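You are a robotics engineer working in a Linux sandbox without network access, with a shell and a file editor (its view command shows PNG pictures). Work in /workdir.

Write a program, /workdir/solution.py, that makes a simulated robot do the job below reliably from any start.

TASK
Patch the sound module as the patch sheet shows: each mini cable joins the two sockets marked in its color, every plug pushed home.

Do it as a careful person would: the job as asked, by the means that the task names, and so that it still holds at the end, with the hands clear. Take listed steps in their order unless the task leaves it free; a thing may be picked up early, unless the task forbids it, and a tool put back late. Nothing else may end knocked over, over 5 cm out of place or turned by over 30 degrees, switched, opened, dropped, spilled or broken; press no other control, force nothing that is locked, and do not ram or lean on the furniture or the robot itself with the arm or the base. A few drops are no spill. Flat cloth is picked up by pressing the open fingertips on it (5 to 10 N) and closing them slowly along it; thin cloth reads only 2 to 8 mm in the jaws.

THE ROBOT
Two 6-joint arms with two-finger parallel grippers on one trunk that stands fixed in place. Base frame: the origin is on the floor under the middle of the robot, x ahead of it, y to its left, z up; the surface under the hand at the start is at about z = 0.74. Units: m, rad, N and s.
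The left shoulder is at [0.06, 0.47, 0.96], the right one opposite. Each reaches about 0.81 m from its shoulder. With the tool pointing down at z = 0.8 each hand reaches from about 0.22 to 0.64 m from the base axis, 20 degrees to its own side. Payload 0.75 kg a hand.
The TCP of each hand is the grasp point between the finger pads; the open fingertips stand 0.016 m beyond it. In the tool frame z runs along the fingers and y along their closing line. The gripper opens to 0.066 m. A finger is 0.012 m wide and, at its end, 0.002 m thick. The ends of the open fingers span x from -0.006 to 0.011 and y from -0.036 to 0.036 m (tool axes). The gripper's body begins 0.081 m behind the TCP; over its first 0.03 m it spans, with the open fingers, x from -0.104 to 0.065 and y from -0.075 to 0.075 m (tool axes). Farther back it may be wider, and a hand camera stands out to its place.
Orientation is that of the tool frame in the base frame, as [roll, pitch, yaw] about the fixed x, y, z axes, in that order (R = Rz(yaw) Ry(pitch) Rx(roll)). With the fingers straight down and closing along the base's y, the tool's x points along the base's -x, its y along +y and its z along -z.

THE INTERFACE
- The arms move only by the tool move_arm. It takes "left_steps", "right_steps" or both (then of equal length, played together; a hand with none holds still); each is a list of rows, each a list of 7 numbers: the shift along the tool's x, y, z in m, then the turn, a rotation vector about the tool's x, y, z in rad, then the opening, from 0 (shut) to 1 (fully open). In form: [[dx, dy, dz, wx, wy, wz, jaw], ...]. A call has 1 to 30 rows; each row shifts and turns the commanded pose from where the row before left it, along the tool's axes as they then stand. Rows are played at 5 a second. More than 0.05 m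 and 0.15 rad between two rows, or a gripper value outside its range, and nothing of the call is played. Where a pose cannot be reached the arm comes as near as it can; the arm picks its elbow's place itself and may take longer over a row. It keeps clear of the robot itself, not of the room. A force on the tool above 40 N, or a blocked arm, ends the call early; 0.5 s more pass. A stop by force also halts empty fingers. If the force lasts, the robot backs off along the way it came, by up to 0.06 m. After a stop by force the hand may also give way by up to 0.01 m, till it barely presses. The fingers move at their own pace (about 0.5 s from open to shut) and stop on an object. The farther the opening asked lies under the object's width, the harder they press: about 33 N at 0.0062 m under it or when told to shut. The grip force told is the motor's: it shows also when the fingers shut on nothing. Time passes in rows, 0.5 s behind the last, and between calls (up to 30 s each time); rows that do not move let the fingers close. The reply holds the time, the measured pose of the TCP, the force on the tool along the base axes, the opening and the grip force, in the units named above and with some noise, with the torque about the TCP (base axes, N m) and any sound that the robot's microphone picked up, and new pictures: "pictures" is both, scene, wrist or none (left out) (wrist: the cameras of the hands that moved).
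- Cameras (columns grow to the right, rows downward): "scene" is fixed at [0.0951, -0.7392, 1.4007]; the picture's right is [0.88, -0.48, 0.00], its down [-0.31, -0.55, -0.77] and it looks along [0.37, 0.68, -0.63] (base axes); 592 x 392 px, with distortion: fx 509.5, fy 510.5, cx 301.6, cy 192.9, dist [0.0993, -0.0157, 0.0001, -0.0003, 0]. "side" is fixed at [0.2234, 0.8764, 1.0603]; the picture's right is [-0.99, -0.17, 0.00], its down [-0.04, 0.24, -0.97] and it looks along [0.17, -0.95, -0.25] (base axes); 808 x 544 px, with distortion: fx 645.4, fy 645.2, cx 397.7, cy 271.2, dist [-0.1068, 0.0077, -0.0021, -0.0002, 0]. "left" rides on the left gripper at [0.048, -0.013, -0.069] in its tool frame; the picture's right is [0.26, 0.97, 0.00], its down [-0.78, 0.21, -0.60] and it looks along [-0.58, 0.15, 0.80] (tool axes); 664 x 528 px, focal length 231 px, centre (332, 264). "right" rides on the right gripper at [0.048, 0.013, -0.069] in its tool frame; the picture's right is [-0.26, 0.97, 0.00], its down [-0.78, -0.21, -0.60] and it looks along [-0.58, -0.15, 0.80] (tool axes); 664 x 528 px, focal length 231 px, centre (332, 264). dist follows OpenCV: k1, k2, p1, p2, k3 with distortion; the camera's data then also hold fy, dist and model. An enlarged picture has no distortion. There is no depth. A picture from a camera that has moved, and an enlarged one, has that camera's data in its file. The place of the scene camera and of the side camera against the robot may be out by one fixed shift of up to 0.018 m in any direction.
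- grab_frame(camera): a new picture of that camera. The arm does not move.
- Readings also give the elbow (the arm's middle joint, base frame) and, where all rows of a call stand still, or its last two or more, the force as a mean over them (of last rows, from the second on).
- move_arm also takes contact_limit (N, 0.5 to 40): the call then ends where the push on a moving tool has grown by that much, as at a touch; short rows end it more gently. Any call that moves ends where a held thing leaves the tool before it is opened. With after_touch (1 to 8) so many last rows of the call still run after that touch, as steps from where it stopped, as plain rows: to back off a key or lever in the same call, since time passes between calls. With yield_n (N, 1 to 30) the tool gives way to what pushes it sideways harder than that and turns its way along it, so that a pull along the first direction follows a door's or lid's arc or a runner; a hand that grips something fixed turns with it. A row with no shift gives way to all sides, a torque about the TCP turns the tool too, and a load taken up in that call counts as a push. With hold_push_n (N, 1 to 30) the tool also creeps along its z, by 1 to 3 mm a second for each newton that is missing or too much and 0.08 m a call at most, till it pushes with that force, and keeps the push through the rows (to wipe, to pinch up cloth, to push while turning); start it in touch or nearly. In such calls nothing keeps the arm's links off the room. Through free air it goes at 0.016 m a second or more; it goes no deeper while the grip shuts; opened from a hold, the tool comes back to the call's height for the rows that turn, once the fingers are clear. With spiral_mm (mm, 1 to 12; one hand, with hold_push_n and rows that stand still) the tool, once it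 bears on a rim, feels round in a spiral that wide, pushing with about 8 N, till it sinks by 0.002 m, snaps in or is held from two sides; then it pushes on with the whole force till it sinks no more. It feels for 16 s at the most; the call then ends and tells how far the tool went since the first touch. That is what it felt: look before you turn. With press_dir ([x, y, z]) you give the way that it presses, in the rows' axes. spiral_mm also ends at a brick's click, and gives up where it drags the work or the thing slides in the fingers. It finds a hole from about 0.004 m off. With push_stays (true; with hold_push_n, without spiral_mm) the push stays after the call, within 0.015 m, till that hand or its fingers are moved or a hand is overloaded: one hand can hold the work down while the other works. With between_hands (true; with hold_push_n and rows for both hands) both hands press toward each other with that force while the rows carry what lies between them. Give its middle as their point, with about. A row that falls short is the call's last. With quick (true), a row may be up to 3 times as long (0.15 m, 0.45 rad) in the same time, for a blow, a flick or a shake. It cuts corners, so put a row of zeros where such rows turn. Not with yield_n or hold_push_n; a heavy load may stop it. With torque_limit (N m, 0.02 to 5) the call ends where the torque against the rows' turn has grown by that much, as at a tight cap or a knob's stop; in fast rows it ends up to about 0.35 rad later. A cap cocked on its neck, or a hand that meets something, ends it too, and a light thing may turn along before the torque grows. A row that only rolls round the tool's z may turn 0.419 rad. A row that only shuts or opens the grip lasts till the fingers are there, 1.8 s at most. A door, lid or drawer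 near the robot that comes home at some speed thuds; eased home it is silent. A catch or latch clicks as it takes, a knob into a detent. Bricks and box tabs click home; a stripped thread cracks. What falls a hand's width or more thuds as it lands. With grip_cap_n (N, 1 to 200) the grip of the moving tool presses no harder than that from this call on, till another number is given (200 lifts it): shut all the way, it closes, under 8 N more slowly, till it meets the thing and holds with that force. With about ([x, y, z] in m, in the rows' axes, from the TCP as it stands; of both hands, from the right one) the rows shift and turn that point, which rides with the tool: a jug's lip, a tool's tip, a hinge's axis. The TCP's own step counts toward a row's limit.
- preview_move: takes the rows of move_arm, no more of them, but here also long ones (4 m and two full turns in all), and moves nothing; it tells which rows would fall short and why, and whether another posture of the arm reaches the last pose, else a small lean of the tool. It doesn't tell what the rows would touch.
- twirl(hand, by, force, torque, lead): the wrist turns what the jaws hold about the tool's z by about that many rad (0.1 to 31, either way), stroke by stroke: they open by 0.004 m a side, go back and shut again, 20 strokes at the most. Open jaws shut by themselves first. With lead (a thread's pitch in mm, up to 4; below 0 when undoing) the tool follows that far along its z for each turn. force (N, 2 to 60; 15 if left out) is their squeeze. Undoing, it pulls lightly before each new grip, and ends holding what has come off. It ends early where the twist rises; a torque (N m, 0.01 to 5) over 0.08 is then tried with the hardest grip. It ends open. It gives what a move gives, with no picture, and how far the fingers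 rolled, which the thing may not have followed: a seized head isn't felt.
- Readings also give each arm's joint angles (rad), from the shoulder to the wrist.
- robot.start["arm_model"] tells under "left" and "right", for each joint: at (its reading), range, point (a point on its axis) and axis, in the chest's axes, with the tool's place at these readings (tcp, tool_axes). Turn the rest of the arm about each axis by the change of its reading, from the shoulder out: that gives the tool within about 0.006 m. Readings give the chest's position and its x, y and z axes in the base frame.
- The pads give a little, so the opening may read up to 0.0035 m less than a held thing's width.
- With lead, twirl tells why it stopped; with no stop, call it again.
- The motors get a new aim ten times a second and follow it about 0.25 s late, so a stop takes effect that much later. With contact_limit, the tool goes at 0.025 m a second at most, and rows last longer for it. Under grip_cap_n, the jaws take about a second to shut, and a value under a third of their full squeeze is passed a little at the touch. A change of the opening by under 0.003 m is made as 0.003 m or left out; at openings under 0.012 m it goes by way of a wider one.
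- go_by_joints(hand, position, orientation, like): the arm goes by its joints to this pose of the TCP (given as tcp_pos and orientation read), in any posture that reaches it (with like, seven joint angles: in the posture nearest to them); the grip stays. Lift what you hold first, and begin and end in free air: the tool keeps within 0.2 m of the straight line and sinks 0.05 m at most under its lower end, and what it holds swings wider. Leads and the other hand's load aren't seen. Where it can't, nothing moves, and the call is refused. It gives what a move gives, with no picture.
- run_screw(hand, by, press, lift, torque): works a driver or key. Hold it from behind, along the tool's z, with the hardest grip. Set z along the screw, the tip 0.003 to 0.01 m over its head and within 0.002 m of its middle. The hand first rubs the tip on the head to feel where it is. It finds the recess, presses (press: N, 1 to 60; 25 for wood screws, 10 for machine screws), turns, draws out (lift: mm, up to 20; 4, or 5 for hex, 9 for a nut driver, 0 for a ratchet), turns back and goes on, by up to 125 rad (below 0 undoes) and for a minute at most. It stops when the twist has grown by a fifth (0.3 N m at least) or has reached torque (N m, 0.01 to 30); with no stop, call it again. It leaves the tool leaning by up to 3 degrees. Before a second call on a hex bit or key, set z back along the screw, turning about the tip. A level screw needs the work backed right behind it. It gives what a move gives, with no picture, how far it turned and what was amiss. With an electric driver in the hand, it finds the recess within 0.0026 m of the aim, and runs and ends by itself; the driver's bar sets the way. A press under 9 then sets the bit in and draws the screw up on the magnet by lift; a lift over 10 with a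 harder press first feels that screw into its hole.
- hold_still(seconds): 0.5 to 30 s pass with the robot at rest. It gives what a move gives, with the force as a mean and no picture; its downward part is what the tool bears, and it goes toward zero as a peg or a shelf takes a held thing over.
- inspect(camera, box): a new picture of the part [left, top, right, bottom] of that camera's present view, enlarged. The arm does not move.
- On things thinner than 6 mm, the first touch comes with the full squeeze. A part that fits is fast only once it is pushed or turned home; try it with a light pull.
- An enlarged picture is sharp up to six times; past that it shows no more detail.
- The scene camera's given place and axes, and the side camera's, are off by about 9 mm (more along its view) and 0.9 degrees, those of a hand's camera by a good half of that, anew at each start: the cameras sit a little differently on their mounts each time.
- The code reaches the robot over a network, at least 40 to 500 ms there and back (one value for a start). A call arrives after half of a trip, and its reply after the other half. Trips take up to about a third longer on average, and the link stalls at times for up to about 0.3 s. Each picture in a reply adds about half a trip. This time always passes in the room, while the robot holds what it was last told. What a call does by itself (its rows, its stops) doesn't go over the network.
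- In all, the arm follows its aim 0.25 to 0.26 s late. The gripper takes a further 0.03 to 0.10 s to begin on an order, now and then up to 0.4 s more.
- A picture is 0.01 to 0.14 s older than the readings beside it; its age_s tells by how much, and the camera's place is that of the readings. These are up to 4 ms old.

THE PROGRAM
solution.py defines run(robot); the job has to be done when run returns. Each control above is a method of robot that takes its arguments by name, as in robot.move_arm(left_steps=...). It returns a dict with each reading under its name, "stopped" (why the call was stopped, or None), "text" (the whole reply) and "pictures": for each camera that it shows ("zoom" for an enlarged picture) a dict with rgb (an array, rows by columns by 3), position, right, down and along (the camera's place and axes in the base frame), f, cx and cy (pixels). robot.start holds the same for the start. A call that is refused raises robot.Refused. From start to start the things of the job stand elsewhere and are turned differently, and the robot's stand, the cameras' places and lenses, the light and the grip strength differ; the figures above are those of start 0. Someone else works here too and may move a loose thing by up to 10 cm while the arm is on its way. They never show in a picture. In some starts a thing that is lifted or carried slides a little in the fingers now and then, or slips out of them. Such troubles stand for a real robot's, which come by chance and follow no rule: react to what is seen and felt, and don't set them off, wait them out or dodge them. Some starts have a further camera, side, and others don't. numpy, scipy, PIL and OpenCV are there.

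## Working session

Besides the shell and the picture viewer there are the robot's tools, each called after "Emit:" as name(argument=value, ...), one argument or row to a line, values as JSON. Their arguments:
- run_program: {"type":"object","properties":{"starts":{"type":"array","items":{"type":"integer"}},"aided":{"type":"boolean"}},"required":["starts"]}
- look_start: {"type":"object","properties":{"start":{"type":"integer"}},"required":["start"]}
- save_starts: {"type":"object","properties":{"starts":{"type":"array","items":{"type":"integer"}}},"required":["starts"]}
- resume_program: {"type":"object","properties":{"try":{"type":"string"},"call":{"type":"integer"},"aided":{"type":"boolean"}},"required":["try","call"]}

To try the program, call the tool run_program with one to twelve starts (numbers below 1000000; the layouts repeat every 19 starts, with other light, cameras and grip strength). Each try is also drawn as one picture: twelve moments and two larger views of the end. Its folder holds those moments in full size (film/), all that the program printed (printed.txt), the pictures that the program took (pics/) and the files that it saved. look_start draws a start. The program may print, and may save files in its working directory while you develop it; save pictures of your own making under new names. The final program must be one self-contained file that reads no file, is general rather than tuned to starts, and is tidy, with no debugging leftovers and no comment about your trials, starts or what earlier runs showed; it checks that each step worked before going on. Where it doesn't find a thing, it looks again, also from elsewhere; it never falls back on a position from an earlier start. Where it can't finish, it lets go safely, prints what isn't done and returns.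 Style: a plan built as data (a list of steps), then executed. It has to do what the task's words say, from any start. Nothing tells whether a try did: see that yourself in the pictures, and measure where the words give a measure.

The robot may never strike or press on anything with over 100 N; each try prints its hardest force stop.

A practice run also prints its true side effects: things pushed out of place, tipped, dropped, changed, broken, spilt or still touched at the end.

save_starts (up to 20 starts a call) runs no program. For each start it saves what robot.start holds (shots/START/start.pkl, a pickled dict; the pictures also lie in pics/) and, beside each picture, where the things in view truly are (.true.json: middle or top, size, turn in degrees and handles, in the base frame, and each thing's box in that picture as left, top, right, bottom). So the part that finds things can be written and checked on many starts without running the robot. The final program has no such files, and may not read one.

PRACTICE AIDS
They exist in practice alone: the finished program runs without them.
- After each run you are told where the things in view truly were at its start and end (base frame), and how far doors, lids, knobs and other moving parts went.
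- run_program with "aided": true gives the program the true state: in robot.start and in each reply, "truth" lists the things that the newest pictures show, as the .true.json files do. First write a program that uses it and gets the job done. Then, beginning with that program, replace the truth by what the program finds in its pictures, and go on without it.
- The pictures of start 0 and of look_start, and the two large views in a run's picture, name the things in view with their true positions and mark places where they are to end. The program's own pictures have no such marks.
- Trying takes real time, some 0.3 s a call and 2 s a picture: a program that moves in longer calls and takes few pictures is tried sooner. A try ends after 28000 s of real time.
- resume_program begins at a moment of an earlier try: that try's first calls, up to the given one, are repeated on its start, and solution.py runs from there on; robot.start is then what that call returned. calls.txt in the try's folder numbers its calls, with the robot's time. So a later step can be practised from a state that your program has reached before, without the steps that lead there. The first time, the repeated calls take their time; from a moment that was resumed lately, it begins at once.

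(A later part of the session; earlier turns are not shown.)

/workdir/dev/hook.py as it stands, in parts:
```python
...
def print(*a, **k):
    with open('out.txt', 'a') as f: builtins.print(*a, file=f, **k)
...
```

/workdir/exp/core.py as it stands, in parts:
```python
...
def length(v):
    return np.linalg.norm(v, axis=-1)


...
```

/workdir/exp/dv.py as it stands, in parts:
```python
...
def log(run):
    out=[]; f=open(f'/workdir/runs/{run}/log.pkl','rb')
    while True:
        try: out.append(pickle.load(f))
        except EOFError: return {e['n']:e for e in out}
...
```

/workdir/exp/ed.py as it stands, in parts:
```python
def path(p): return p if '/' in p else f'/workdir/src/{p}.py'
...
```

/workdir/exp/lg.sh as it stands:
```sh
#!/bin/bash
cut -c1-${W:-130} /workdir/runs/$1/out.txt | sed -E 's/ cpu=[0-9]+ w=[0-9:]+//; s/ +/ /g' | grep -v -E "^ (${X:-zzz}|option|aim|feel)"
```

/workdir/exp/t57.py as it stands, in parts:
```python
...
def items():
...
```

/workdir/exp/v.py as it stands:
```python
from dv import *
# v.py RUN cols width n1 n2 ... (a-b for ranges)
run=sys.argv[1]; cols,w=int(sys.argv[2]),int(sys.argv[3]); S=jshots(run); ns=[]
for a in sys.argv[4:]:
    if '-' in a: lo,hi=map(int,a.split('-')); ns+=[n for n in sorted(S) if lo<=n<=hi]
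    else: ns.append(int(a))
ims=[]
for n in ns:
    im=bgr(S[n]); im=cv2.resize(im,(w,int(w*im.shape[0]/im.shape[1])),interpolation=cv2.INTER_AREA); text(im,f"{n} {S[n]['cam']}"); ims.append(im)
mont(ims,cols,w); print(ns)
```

View /workdir/v/a.png

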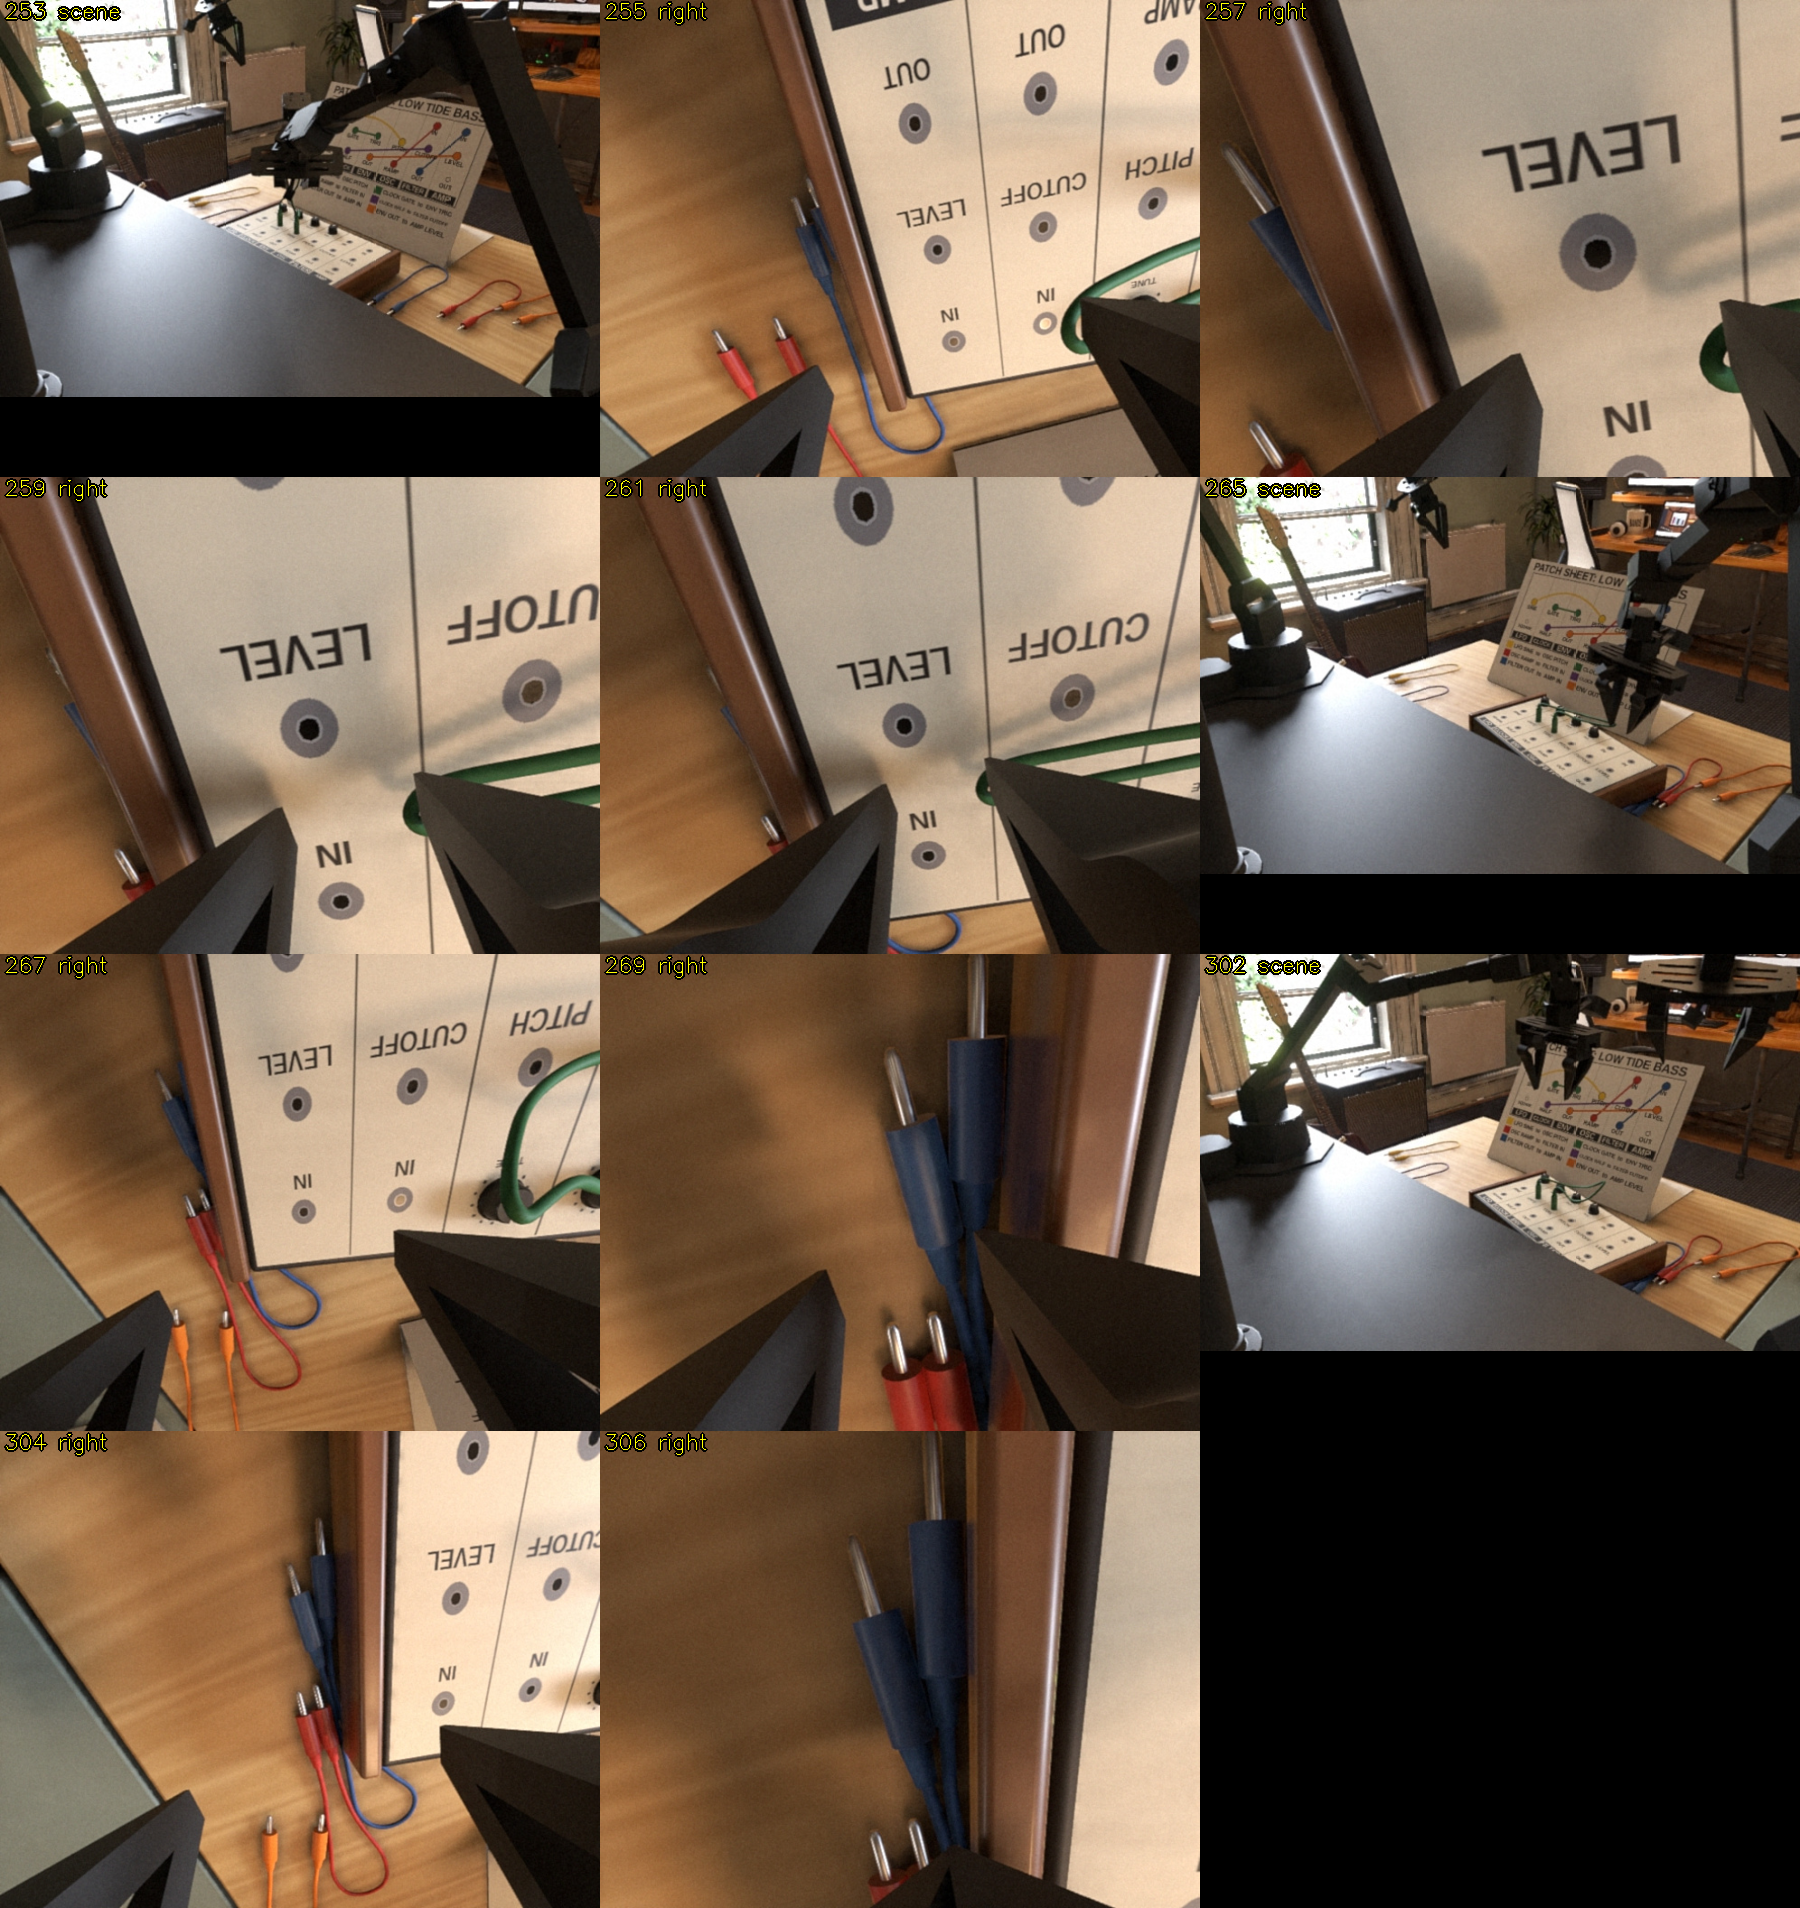

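```bash
cd /workdir/exp; cat > t103.py <<'EOF'
from dv import *
import os
for d in sorted(glob.glob('/workdir/runs/0[23]*_start*')):
    run=os.path.basename(d)
    if run<'023' or not os.path.exists(d+'/log.pkl'): continue
    try: L=log(run)
    except Exception as e: continue
    P=[(n,e['t'],e['world']['panel']) for n,e in sorted(L.items()) if e.get('world',{}).get('panel') is not None]
    if not P: continue
    dd=P[-1][2][:2,3]-P[0][2][:2,3]
    jumps=[(n,round(t),((b-a)[:2,3]*1e3).round()) for (_,_,a),(n,t,b) in zip(P,P[1:]) if length((b-a)[:2,3])>0.02]
    if length(dd)>0.022 or jumps: print(run,(dd*1e3).round(),round(P[-1][1]),jumps)
EOF
python3 t103.py; cd ..; grep -l "module has moved" runs/*/out.txt; grep -c "has been moved\|not where it was" runs/03*/out.txt | grep -v ":0"
```

```text
025_start1 [ 47. -11.] 356 [(274, 337, array([ 47., -11.]))]
029_start15 [-70.  54.] 791 [(267, 350, array([-43.,   7.])), (606, 769, array([-26.,  49.]))]
029_start17 [-38. -18.] 553 [(244, 305, array([-34., -18.]))]
033_start50 [ 8. 25.] 1152 []
034_start69 [ 3. 29.] 1098 []
runs/025_start1/out.txt
runs/029_start15/out.txt
runs/029_start17/out.txt
runs/031_start36/out.txt:1
runs/031_start41/out.txt:7
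runs/032_start1000/out.txt:6
runs/032_start1004/out.txt:1
runs/032_start1007/out.txt:1
runs/033_start50/out.txt:4
runs/033_start55/out.txt:1
runs/034_start66/out.txt:3
```

```bash
cd /workdir; W=150 exp/lg.sh 034_start59 | sed -n '1,16p'; echo; W=150 exp/lg.sh 034_start67 | sed -n '1,24p'; echo; W=150 X="grip" exp/lg.sh 034_start63 | awk '/\] enter/{c++} c>=2&&c<=3' | head -120
```

```text
 order ('green', 'yellow', 'red', 'purple', 'blue', 'orange')
[8 t=12] pick green
 pick [1.35, inf, 0.4, inf] left [0.29 0.281 0.737] 85.0 0.024499999999999997
 flanks 0.0 0.0
 not seen 0.025
 over [ -2.9 -40.9 -36.2] [0.2808 0.2397 0.7428] [-0.98 0.19 0.03] [ 0.7 -0.9 1.3]
 over [ -2. 2.1 -17.9] [0.2849 0.2419 0.7417] [-0.98 0.19 0.03] [-5.2 9.1 7.4]
 STOPPED 17 stopped in row 1 (left hand): the force on the tool passed its limit at 40 N (the readings are from after the stop); the commanded pose 
green: a move ended early (stopped in row 1 (left hand): the force on the tool passed its limit at 40 N (the readings are from after the stop); the co
[17 t=40] recover green
[19 t=43] pick green
 pick [0.85, inf, 0.72, inf] left [0.289 0.28 0.736] 85.0 0.024499999999999997
 flanks 0.0 0.0
 over [ 0.6 0.7 -39.9] [0.2894 0.2788 0.7412] [-0.98 0.19 -0. ] [ 0. -1.2 3.2]
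 over [-5.4 0.5 -3.1] [0.2937 0.2795 0.7391] [-0.98 0.2 0.04] [ 1.1 -0.8 1.7]
 over [6.5 0. 5.5] [0.2873 0.2804 0.7432] [-0.98 0.19 0.01] [-3.5 2.1 1.6]

 order ('green', 'yellow', 'red', 'purple', 'blue', 'orange')
[8 t=9] pick green
 pick [0.37, inf, 2.29, 7.11] left [0.235 0.231 0.745] 85.0 0.024499999999999997
 flanks 0.0 0.0
 over [ 4.1 4. -45.9] [0.2342 0.2367 0.7409] [-1. 0.04 0.02] [-3. 2.5 1.4]
 over [-3.2 -0.7 2. ] [0.236 0.2356 0.7425] [-1. 0.03 0.02] [ 0.7 -1.3 1.4]
 touch 9.0 short 4.8 0.7565 [-6.4 7.6 22.3]
 neighbour 0.0148
 touch 6.7 short 1.9 0.7565 [-4. 5.5 9.6]
 shut 0.0101 [ 0.3 0.1 -3.1]
 resting [0. 0. 0.] 255 1.6 [ 0.6 0.3 0.1 -1.4 0.1 0.6] 0.022
[27 t=45] swivel left
 STOPPED 29 stopped in row 6 (left hand): the force on the tool passed its limit at 50 N (the readings are from after the stop); the commanded pose 
 swivel 0.013 43.3 [-1.8 -1.2 2.6]
 grip 1.0 gain 0.14 back 24.1 depth 2.5 [63.4 -3.3]
 swivel 0.0136 47.4 [-3.8 10. 19.2]
 grip 1.04 gain 0.1 back 24.7 depth 4.1 [59.3 -2.2]
 swivel 0.0138 49.9 [-3.4 8.3 15.7]
 grip 1.06 gain 0.08 back 24.5 depth 3.4 [57.7 -2.2]
[36 t=58] lift left
[39 t=72] take_hanging right
 approach 0 -28 0.051 [ 0.61 -0.15 1.91 0.87 0.82 -0.57] [ 0.363 -0.02 0.973] [ 0. -0. -1.]
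 approach 30 -14 0.032 [ 0.6 0.42 0.97 0.67 1.68 -0.57] [ 0.347 -0.065 1.006] [-0.27 -0.31 -0.91]
 home [-65.4 1.2 57.3] 0.0 [-0.24 -0.3 -0.92] [-6.6 -3.3 -4.2]

[122 t=200] enter ('left', (1, 1), 48)
 pin [ 3. -0.7 28.1] [0.2 0.3] 107 0.82 [-3.5 4.7 0.5] 3
 pin [ 1.5 -0.9 9.2] [0.5 0.1] 121 0.8 [ 1.5 -0.4 1.4] 4
 crossing 0
 try -0.3 [0. 0. 0.] 1.5
 pin [-0.1 -1.5 7.6] [0.1 0.4] 127 0.77 [-1.2 0.9 1.4] 5
 pin [ 1. -2.7 7.8] [0.1 0.1] 128 0.8 [ 0.7 -0.4 1. ] 6
 pin [0.3 0.4 6.2] [0.2 0.2] 124 0.79 [ 1.5 -2. 0.1] 7
 pin [0.2 0.2 5.2] [0.2 0.8] 122 0.74 [-0.3 -1. 0.2] 8
 pin [0.7 0. 5.2] [0.2 0.8] 119 0.74 [ 0.8 -2.1 1.6] 9
 pin [-0.1 -0.5 4.7] [-1.5 1.2] 122 0.74 [1.3 0.1 1.7] 9
 standing 1.03 [-1.7 -0.9 -0.5] [-1.7 2.5] rim 0.9 held [-0.8 -1.4 -0.7] [-0.4 -1.5 6.1]
 try -0.3 [ 0.8 -0. -0.5] 1.5
 pin [ 0.3 -2.6 6.4] [-0.7 1.3] 125 0.72 [ 0.6 -2.8 0.6] 9
 pin [ 0.8 -1.4 6.5] [-0.5 1.6] 124 0.73 [-2.1 3.5 0.8] 9
 pin [ 0.9 -1.7 6.7] [-0.5 1.7] 129 0.76 [-0.8 2.5 -0.1] 9
 pin [ 3.1 -2.1 8.5] [0.2 1.7] 120 0.75 [-0.9 1.7 0.5] 9
 pin [ 1.4 -2.9 7.2] [-0.3 1.6] 127 0.77 [-0.4 0.6 0.2] 9
 pin [ 2. -1.9 7.6] [-0.2 1.5] 125 0.79 [0.1 1. 0.2] 9
 standing 0.97 [ 0.4 -2.6 0.7] [-0.2 1.6] rim -1.0 held [ 1.8 -2.8 0. ] [ 0.1 -1.3 0.9]
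 try -1.5 [-0. 0. 0.] 1.5
 pin [ 3.6 -6.1 13.6] [0.6 0.7] 122 0.82 [ 1. -0.7 1. ] 9
 pin [ 0.4 -2.5 10.4] [-0.6 0.9] 128 0.8 [ 1.1 -1.2 -0.6] 9
 standing 1.0 [-1.9 -0.3 -0.7] [-2.3 2.6] rim 1.1 held [-1.4 -0.7 -0.8] [-0.1 0.1 5.4]
 drive 5 False [ 0.6 1.2 -7.2] [ 0.8 -0.5 9.1]
 standing 1.0 [-2.3 -0.4 -0.4] [-3.5 2.7] rim 0.8 held [-0.4 -1.1 -0.9] [ 0.8 -0.5 9.1]
 try 0.9 [-0. 0. 0.] 1.5
 pin [ 0.7 -5. 12. ] [0.1 0.1] 127 0.79 [-0.9 0.2 1.4] 9
 pin [ 3.6 -0.6 13.5] [0.8 0.3] 123 0.83 [0.5 1.1 1.1] 9
 pin [ 2.8 -2.6 12.7] [0.5 1.3] 128 0.83 [ 1.2 -1.5 -0.2] 9
 standing 1.0 [-2.2 -0.8 -0.5] [-3.6 2.8] rim 0.8 held [-0.5 -1.2 -1.3] [-1.9 0.4 1.6]
 drive 5 False [ 0.2 1.6 -6.7] [0.9 1.4 9.4]
 standing 0.99 [-2.2 -0.8 -0.3] [-4.2 2.9] rim 0.4 held [ 0.7 -1.6 -1.4] [0.9 1.4 9.4]
 try -0.3 [-0. 0. 0.] 1.5
 pin [ 2.7 -4.2 16.3] [1.4 0.4] 126 0.83 [0.6 0. 1.5] 9
 standing 0.98 [-2.8 -1.5 -0.4] [-4.2 3.3] rim 0.7 held [-0. -2.3 -1.5] [-2.1 3.6 5.6]
 drive 5 False [ 0.2 2.4 -6.5] [ 0.8 -0.8 9.6]
 standing 0.94 [-3. -1.5 0.2] [-5.9 4.5] rim -0.2 held [ 2.7 -3.3 -1.7] [ 0.8 -0.8 9.6]
 try -2.7 [-0. 0. 0.] 1.5
 pin [ 5.2 -9. 20.1] [2.2 0.3] 121 0.84 [-2.6 2.1 1.4] 9
 pin [-2. -1.8 11.2] [-1. 1.9] 137 0.83 [0.8 0.2 0.2] 9
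 pin [-1.1 -2.3 11.7] [-0.5 2. ] 132 0.83 [-0.8 2.2 1.6] 9
 standing 0.98 [-2.6 -0.2 -1.9] [-3.5 3.9] rim 2.3 held [-2.8 -0.1 -3.2] [-1.5 0.2 3.1]
 drive 5 False [ 1.7 1.3 -4.8] [-1.5 1.6 9.9]
 standing 0.98 [-6.2 0.5 -0.3] [-8.5 5.2] rim 1.3 held [-0.1 -0.8 -3.7] [-1.5 1.6 9.9]
 pin [-11.1 2.6 36.8] [-16.9 3.1] 116 0.81 [ 3.5 -5. -2.9] 1
 pin [2.2 1.6 9.2] [-0.6 0. ] 127 0.82 [ 0.7 -0.8 1.4] 2
 crossing 0
 try 2.1 [-0. 0. 0.] 1.5
 pin [ 4.8 -2.8 13.5] [ 2.2 -0.5] 128 0.87 [0.1 0.6 1.3] 3
 standing 1.0 [ 4.1 -0.6 0. ] [5.8 0.6] rim 0.4 held [ 3.3 -0.6 -0.2] [-1.2 2.1 5.5]
green: the green plug did not find its socket
[197 t=293] recover green
[202 t=299] hover ('left', (1, 1), 48)
 hover 2.72 [-1.01 0.76 1.7 1.85 0.76 -2.4 ]
 panel [ -7.2 -20.6 2.7] 128 0.77
[205 t=306] enter ('left', (1, 1), 48)
 pin [ 0.8 -1.7 26.5] [-0.3 -0.1] 99 0.84 [-3.4 4.4 1.6] 2
 pin [0.8 0.1 8.5] [ 1. -0.1] 117 0.8 [ 1.4 -0.8 1.7] 3
 crossing 0
 try -0.3 [0. 0. 0.] 1.5
 pin [ 1.3 -0.8 8.2] [ 1.5 -0.1] 118 0.82 [-4.1 3.8 1.9] 4
 pin [ 1.8 -1.9 8.4] [1.7 0. ] 116 0.81 [-3.2 3.6 2.6] 5
 pin [ 1.4 -3. 7.4] [1.4 0.2] 112 0.77 [-2.2 3.2 2. ] 6
 pin [-0.1 -1.3 4.8] [0.6 0.2] 126 0.83 [-1.1 3.4 0.9] 7
 standing 0.97 [-1.2 0.5 -3.1] [0.2 1.7] rim 3.2 held [ 0.1 0.1 -2.8] [-1.1 1.3 2.2]
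 drive 5 False [ 0.3 0.3 -5.2] [-5.2 7.2 2.3]
 standing 1.02 [-0.9 0.3 -8. ] [0.4 1.3] rim 8.1 held [ 1. -0.1 -7.7] [-5.2 7.2 2.3]
[221 t=325] push_home ('left', (1, 1), 48)
[222 t=327] take_standing ('left', (1, 1), 48)
 standing 1.09 [ 0.2 0.2 -8. ] [-1.7 1.6] rim 7.6 held [-1.5 -4.1 -5.4] [-0.4 -0.8 -1.8]
 regrip [0.4 0.9 0.8]
 shut 0.0093 [1.8 0.6 0.7]
 HEARD 228 heard: snap
 drive 30 True [-0.3 0.2 -6.4] [-5.7 6.9 7. ]
 standing 0.85 [ -0.8 0.3 -14.5] [-2.4 0.8] rim 14.4 held [ -0.7 0.5 -14.1] [-5.7 6.9 7. ]
[232 t=340] pick yellow
 pick [1.05, inf, 0.47, inf] left [0.469 0.402 0.74 ] 85.0 0.024499999999999997
 flanks 0.0 0.0
 over [ -3.2 -3.5 -36.4] [0.4675 0.3991 0.7451] [-0.86 0.5 0.05] [ 0.9 -1.1 1.3]
 over [ 0.6 -1.4 1. ] [0.466 0.3988 0.7456] [-0.86 0.51 0.06] [-5.2 0.4 1.4]
 touch 10.0 short 2.3 0.756 [-2.5 0.2 7.9]
 neighbour 0.0125
 touch 7.5 short 1.5 0.7557 [-4.9 1.6 4.9]
 shut 0.0099 [ 5.4 -1.5 -3.3]
 resting [0. 0. 0.001] 90 1.2 [-0.3 0.4 -0.4 0.6 0.4 0.4] 0.037
[248 t=362] swivel left
 swivel 0.0096 47.9 [-6.7 0.5 7.6]
[253 t=372] lift left
[255 t=380] take_hanging right
 approach 0 -28 0.051 [ 0.58 -0.09 1.83 0.85 0.81 -0.54] [ 0.402 -0.02 0.973] [ 0. -0. -1.]
 approach 0 -28 0.049 [ 0.67 -0.01 1.85 0.9 0.65 -0.6 ] [ 0.393 -0.031 0.98 ] [ 0.04 0. -1. ]
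 home [-56.1 1.8 50.9] 1.1 [ 0.05 0.01 -1. ] [0.4 0.1 1.8]
 home [-15.4 -0.8 12.3] 0.7 [ 0.05 0.01 -1. ] [-3.5 -3.7 -0.6]
 home [-0.8 -1. -0.8] 0.7 [ 0.03 -0.01 -1. ] [-4.2 -4.5 0.3]
 shut 0.0096 [0.8 0.5 0.7]
[268 t=397] spread
[271 t=403] hover ('left', (1, 0), 48)
 hover 2.55 [-0.48 0.69 1.81 -1.8 0.71 2.39]
 panel [-9. -2.4 -9.5] 280 0.8
```

```bash
cd /workdir; W=150 X="grip" exp/lg.sh 034_start61 | awk '/hover .*\(1, 5\)/{c++} c>=1' | head -90; echo ======; W=150 X="grip|pin" exp/lg.sh 034_start70 | awk '/hover .*\(0, 4\)/{c++} c>=1' | head -70
```

```text
[494 t=741] hover ('right', (1, 5), 48)
 hover 2.81 [ 1.06 0.61 1.99 -2.04 0.68 2.57]
 panel [ 13. -19.6 -9.3] 252 0.75
[496 t=745] enter ('right', (1, 5), 48)
 pin [-2.5 -3.7 23.7] [-1.6 -0.9] 100 0.62 [-4.2 -3. 2. ] 3
 pin [-0.8 2.9 9.4] [-0.3 0. ] 104 0.61 [-2.2 -3.6 2.1] 4
 crossing 0
 try -0.3 [0. 0. 0.] 1.5
 pin [ 1.6 4.4 12.6] [0.8 0.8] 104 0.64 [ 0. -1.2 1.6] 5
 pin [ 1.9 1.7 10.1] [0.6 0.4] 109 0.69 [-1. -1.8 1.2] 6
 pin [ 1.5 3.9 10.7] [0.6 0.6] 105 0.64 [-0.2 -1.1 2.3] 7
 pin [1.8 2.1 9.5] [0.3 0.5] 105 0.65 [-1.8 -3. 1.1] 8
 standing 0.95 [ 1.7 0.4 -2.9] [4.2 0.1] rim 3.1 held [ 0.3 -0. -3.2] [-5.6 -6.2 7.2]
 drive 5 False [-0. -0.2 -4.8] [-7. -6.8 6.3]
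 standing 0.94 [ 1.3 0.1 -7.4] [ 3.9 -0.6] rim 7.6 held [ 0.6 0.1 -7.8] [-7. -6.8 6.3]
[512 t=764] push_home ('right', (1, 5), 48)
[513 t=767] take_standing ('right', (1, 5), 48)
 standing 1.16 [-0.6 -0.5 -7.9] [-3.7 -2.1] rim 7.4 held [ 4.8 -4.8 -7.7] [-0.4 -0.2 -3.7]
 regrip [-1.4 0.8 0.4]
 shut 0.0097 [0.5 0.6 0.3]
 HEARD 519 heard: snap
 drive 30 True [-0. -0.7 -6.4] [-2.3 -2.5 6.8]
 standing 0.86 [ -1.5 -1.2 -14.1] [-4.2 -1.1] rim 14.1 held [ -1. 0.6 -14.5] [-2.3 -2.5 6.8]
[523 t=779] hover ('left', (0, 2), 48)
 hover 1.57 [-1.16 0.63 1.8 1.42 0.71 -2.24]
 panel [-22.2 9.2 -8.2] 248 0.7
[526 t=786] enter ('left', (0, 2), 48)
 pin [-0.6 -3.2 29.2] [-1.4 -0.7] 171 0.58 [-2. 3.9 0.8] 2
 pin [ 1.6 -2.1 10.7] [-0.2 -1. ] 175 0.6 [ 0.2 -1.6 1.1] 3
 crossing 379
 sweep [-0. 0. 7.8] [ 0.99 -0.13 0. ] [-1. -0.08 0. ]
 pin [22.9 -4.7 17.8] [-1.3 -0.6] 138 0.57 [ 0. 1.5 -2.9] 4
 pin [-1.3 -0.4 29.1] [0.3 0.3] 179 0.61 [ 1.8 -4.4 -2.2] 5
 pin [-0.7 0.1 9.4] [ 0.3 -0.4] 170 0.62 [-1.1 -2.2 2. ] 6
 crossing 323
 sweep [0.6 0.4 7.7] [ 1. -0.08 0. ] [-1. -0.07 0. ]
 pin [23.3 -0.6 13.8] [-1. -0.] 147 0.6 [-2.5 1.2 -3.6] 7
 pin [-0.4 3.6 29.1] [-0.1 0.1] 159 0.55 [ 1.5 -4.7 -2.6] 8
 pin [ 0. -0.4 9.5] [ 0.1 -0.3] 175 0.63 [-2.5 4.1 1.8] 9
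 crossing 275
 try -0.3 [0. 0. 0.] 1.5
 pin [ 0.8 -3.9 9.7] [ 0.5 -0.5] 172 0.62 [-0.9 2.1 2.4] 9
 pin [ 2.3 -2.2 9.6] [ 1. -0.1] 167 0.61 [-0.6 4.2 1.4] 9
 pin [ 0.1 -3.6 7.8] [-0.2 -0.4] 172 0.63 [-0.5 2.3 0.3] 9
 pin [ 1. -2.8 7.9] [ 0.2 -0.5] 171 0.63 [-1.1 3.4 0.9] 9
 standing 1.04 [ 0.7 0. -3.2] [0.3 2. ] rim 3.1 held [ 1.2 -0.6 -3.4] [-0.9 4.2 3.2]
 drive 5 False [-0.7 0.8 -4.6] [-0.4 1.4 6.9]
 standing 0.99 [ 0.7 -0. -4.7] [0.5 2.7] rim 4.6 held [ 2. -1.2 -5.2] [-0.4 1.4 6.9]
[554 t=823] push_home ('left', (0, 2), 48)
 drive 30 False [-1.2 1.1 -8.8] [-0.5 -0.8 3. ]
 standing 0.93 [ -2.8 0.2 -11.8] [-6.3 1.1] rim 11.7 held [ 2. -0.2 -15.8] [-0.5 -0.8 3. ]
[557 t=829] take_standing ('left', (0, 2), 48)
 standing 1.15 [ 0.2 0. -10.5] [-0.4 0.7] rim 10.3 held [-0.5 1. -7. ] [ 1.7 -4.4 -2.4]
 regrip [-0.1 0.8 -0.3]
 shut 0.0094 [1.1 0. 0.8]
 drive 34 False [-0.4 0.3 -3.5] [-2.9 3.4 2.6]
 standing 0.84 [ -0.7 0.6 -11.8] [-0.6 0.8] rim 11.9 held [ -0.4 0.1 -16.6] [-2.9 3.4 2.6]
[565 t=838] take_standing ('left', (0, 2), 48)
 standing 1.09 [ -0.4 0.2 -11.9] [-0.9 0.9] rim 12.0 held [ 1.2 -0.2 -8.6] [ 1.8 -4.9 -3.5]
 regrip [1.3 1.5 0.6]
 shut 0.0094 [1.3 1.8 0.2]
 drive 37 False [-0.8 0.2 -1.5] [ 3.5 -5.3 -0.4]
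 standing 0.85 [ -2. 0.6 -11.9] [-3.6 0.2] rim 11.9 held [ -1.1 1.1 -17.9] [ 3.5 -5.3 -0.4]
[573 t=848] take_standing ('left', (0, 2), 48)
 standing 1.1 [ 0. 0. -12.1] [-0.2 0.8] rim 12.0 held [-1.3 1.5 -7.2] [ 1.3 -4. -2. ]
 regrip [-2.1 1.3 0.2]
 shut 0.0097 [-3.7 0.9 5.9]
 pulled [-4.6 2.6 7. ]
 standing 0.9 [ -0.3 0.3 -10.5] [-1. 1.4] rim 10.5 held [ 1.6 0.2 -10.7] [-4.6 2.6 7. ]
 pulled [-1.8 0.1 3.1]
 standing 0.9 [-2.2 0.3 -6.4] [-7.5 2.2] rim 5.9 held [ 2.7 0.1 -6.4] [-1.8 0.1 3.1]
 lifted 16.5
orange: the orange plug is not in its socket
[585 t=862] recover orange
[590 t=867] hover ('left', (0, 2), 48)
 hover 2.02 [-1.2 0.65 1.78 1.35 0.79 -2.13]
 panel [-13.1 4.1 -9.4] 271 0.7
[593 t=873] enter ('left', (0, 2), 48)
 pin [-1.4 -1.8 30.3] [-0.6 -0.1] 176 0.62 [-1.3 3. 1.8] 2
 pin [ 0.5 -1. 8.5] [ 0.5 -0.2] 179 0.67 [ 0. -0.8 1.3] 3
 crossing 269
 sweep [0.9 0.7 7.8] [ 1. -0.07 0. ] [-1. -0.09 0. ]
 pin [26.6 -2.5 15.9] [-0.3 0.3] 138 0.6 [-0.8 0.3 -5.1] 4
 pin [ 0.9 -0.4 29.2] [ 0.8 -0.2] 171 0.59 [ 1.2 -5. -2.4] 5
 pin [-0.7 0.7 8.8] [0.2 0.4] 169 0.62 [-2.8 4.6 1.9] 6
 crossing 265
 sweep [0.8 0.6 7.5] [0.98 0.18 0. ] [-1. -0.09 0. ]
 pin [23.6 3.3 15.2] [-0.4 0.4] 118 0.47 [-1.1 0.4 -5.6] 7
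 pin [ 0.6 -0.7 30.1] [ 0. -0.3] 162 0.56 [ 2.1 -3.9 -3.2] 8
 pin [0.2 0.2 9.3] [0.4 0.4] 164 0.61 [-0.1 -0.7 1.4] 9
======
[403 t=602] hover ('left', (0, 4), 48)
 hover 2.0 [-1.15 0.86 1.32 1.12 0.83 -1.74]
 panel [ 7.7 -3.2 -0.3] 311 0.81
[406 t=608] enter ('left', (0, 4), 48)
 crossing 0
 try -0.3 [0. 0. 0.] 1.5
 standing 0.92 [ 0.2 -0.2 -1.5] [-2.6 3.1] rim 1.1 held [ 1.1 -1.3 -1.3] [-1.6 1.2 3.2]
 drive 5 False [-0.5 1.3 -6.7] [-3.1 1.9 4.5]
 standing 0.92 [ 1.2 0.2 -7.3] [1.7 2.7] rim 7.2 held [ 0.7 -0.9 -7.1] [-3.1 1.9 4.5]
[418 t=623] push_home ('left', (0, 4), 48)
 drive 30 False [-0.2 0.8 -6.9] [-1.7 -2.7 6. ]
 standing 0.69 [ -1.2 0.7 -11.2] [-3. 1.5] rim 11.1 held [ 0.5 0.1 -15.9] [-1.7 -2.7 6. ]
[421 t=628] take_standing ('left', (0, 4), 48)
 standing 1.15 [ -0.8 0.1 -11.5] [-4.1 -0.7] rim 11.0 held [-0.5 1.7 -8.9] [ 2.5 -6.3 -2.6]
 regrip [2.5 1.2 1.6]
 regrip [-2. -0.4 -0.9]
 shut 0.0096 [0.4 2.4 0. ]
 drive 34 False [ 0.2 0. -1.6] [-4.2 6.6 2.3]
 standing 0.68 [-1.6 1. -2. ] [-3. 2.4] rim 2.0 held [ -1.9 -0.8 -16.9] [-4.2 6.6 2.3]
 STOPPED 431 stopped in row 5 (left hand): the force on the tool passed its limit at 42 N (the readings are from after the stop); the commanded pose
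 drive 37 False [0.9 0.7 0. ] [-3.1 3.8 4.2]
 standing 0.69 [ -0.7 0.5 -11. ] [0.1 0.7] rim 11.2 held [ -1.8 -0.8 -17.1] [-3.1 3.8 4.2]
[433 t=641] take_standing ('left', (0, 4), 48)
 standing 1.2 [ 0.1 0.1 -11.5] [-1.6 -0.6] rim 11.1 held [ -0.7 2.9 -13.4] [ 2.9 -5.5 -3.3]
 regrip [2.2 2.3 1.6]
 regrip [-1.1 0.2 -0.7]
 shut 0.0096 [ 1.3 -1.4 -0.5]
 pulled [-0.2 -1.6 0.4]
 standing 0.85 [ 1. 0.3 -7.5] [1.4 0.2] rim 7.4 held [ 0.1 0. -7.5] [-0.2 -1.6 0.4]
 pulled [ 1.3 -0.5 -0.7]
 standing 0.35 [ -2. -0.4 -11.2] [-3.7 -0.5] rim 12.5 held [ 11.2 -10.2 46.3] [ 1.3 -0.5 -0.7]
 unsure 1.0 -0.04505581373573386
 lifted 15.6
blue: the blue plug is not in its socket
[447 t=657] recover blue
[451 t=661] hover ('left', (0, 4), 48)
 hover 1.87 [-1.14 0.84 1.38 1.2 0.75 -1.8 ]
 panel [ 5. -1.4 -0.3] 276 0.75
[454 t=666] enter ('left', (0, 4), 48)
 crossing 14
 try -0.3 [0. 0. 0.] 1.5
 standing 0.9 [ 1.4 -0.5 -1.3] [2.2 2.5] rim 1.3 held [ 1.4 -1.1 -1.6] [-2.7 3.3 4.3]
 drive 5 False [-0.9 1.1 -6.4] [ 0.9 -0.3 5.7]
 standing 0.91 [ 0.1 0.2 -4.3] [-0.9 3.9] rim 4.2 held [ 2.2 -0.9 -5. ] [ 0.9 -0.3 5.7]
[464 t=680] push_home ('left', (0, 4), 48)
 HEARD 465 heard: snap
 drive 30 True [-1.3 0.9 -9. ] [-1.6 3.7 1.4]
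 standing 0.63 [ 0.4 -0.2 -13.3] [-1.5 -0.1] rim 12.9 held [ 0.4 0.4 -18.6] [-1.6 3.7 1.4]
 unsure 0.51 0.014
[469 t=687] pick orange
 pick [inf, 0.48, inf, 0.45] right [ 0.43 -0.325 0.747] 85.0 0.024499999999999997
 flanks 0.0 0.0
 over [ 1.4 3. -45. ] [ 0.4302 -0.3204 0.7442] [-0.92 0.39 0.01] [0. 0.9 2.2]
 over [-0.4 3.1 1.5] [ 0.431 -0.3188 0.7441] [-0.92 0.38 0.01] [1.4 0.4 1.6]
 touch 9.5 short 2.8 0.7564 [-5.8 -3.3 14.3]
 neighbour 0.0166
 touch 6.7 short 2.2 0.7562 [-3.7 -1.4 1.7]
 shut 0.0101 [ 1. 1. -3.]
 resting [0. 0. 0.001] 105 0.8 [-0.4 0.3 -0.2 0.8 0.2 -0. ] 0.171
[486 t=708] swivel right
 swivel 0.0083 48.0 [-4.9 -2.2 7.1]
[491 t=718] lift right
[494 t=731] take_hanging left
 approach 0 28 0.051 [-0.57 -0.08 1.82 -0.85 0.81 0.54] [0.407 0.02 0.973] [ 0. -0. -1.]
 approach -10 28 0.051 [-0.56 0.04 1.81 -1.06 0.84 0.91] [0.395 0.037 0.986] [ 0.07 -0.06 -1. ]
 home [-55.9 0.2 52.6] 0.2 [ 0.08 -0.06 -1. ] [-3. 1.5 -0.4]
 home [-14.9 1.2 13.3] 0.3 [ 0.07 -0.06 -1. ] [-1.5 3.1 -0.6]
 home [ 0.3 0.8 -0.7] 0.2 [ 0.07 -0.06 -1. ] [-2.2 3. -0.2]
 shut 0.0091 [-0.1 0.1 0.2]
[507 t=747] spread
```

```bash
cd /workdir/exp; python3 v.py 034_start61 4 480 526-545 556 559 584 595 597 599 ; cp ../v/a.png ../v/b.png; python3 v.py 034_start70 4 480 406-423 443 445 455 457 466;  W=150 X="grip|pin" ../exp/lg.sh 034_start61 | tail -16
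```

```text
[526, 528, 530, 532, 534, 536, 538, 540, 542, 544, 556, 559, 584, 595, 597, 599]
 crossing 265
 sweep [0.8 0.6 7.5] [0.98 0.18 0. ] [-1. -0.09 0. ]
 crossing 259
 try -0.3 [0. 0. 0.] 1.5
 standing 0.96 [ 0.6 0.1 -3. ] [2.3 2.8] rim 3.2 held [-0.1 -0.6 -3.1] [ 0.4 -0.7 3.5]
 drive 5 False [ 0.5 0.9 -4.9] [ 0.4 -2.2 7.1]
 standing 0.88 [-0.7 -0.3 -4.8] [-0.5 1.9] rim 4.9 held [-0.2 -0.6 -4.8] [ 0.4 -2.2 7.1]
[617 t=906] push_home ('left', (0, 2), 48)
 HEARD 618 heard: snap
 drive 30 True [ 0.7 0.9 -9.2] [-0.5 0.2 5. ]
 standing 0.77 [ -0.3 0.5 -14. ] [0.8 1. ] rim 14.3 held [ -0.7 0.4 -15.6] [-0.5 0.2 5. ]
[622 t=914] look_over
 over [0.0, 0.0, 0.0, 0.04, 0.0, 0.0, 0.09, 0.03, 0.0, 0.0, 0.05, 0.04] (np.int64(286), np.float64(0.6834352575750958))
 over [0.25, 0.16, 0.0, 0.0, 0.0, 0.24, 0.05, 0.34, 0.05, 0.0, 0.04, 0.0] (np.int64(295), np.float64(0.7101693057672076))
[625 t=916] finish
[625 t=916] put_downTraceback (most recent call last):
  File "/workdir/exp/v.py", line 9, in <module>
    im=bgr(S[n]); im=cv2.resize(im,(w,int(w*im.shape[0]/im.shape[1])),interpolation=cv2.INTER_AREA); text(im,f"{n} {S[n]['cam']}"); ims.append(im)
           ~^^^
KeyError: 445
```

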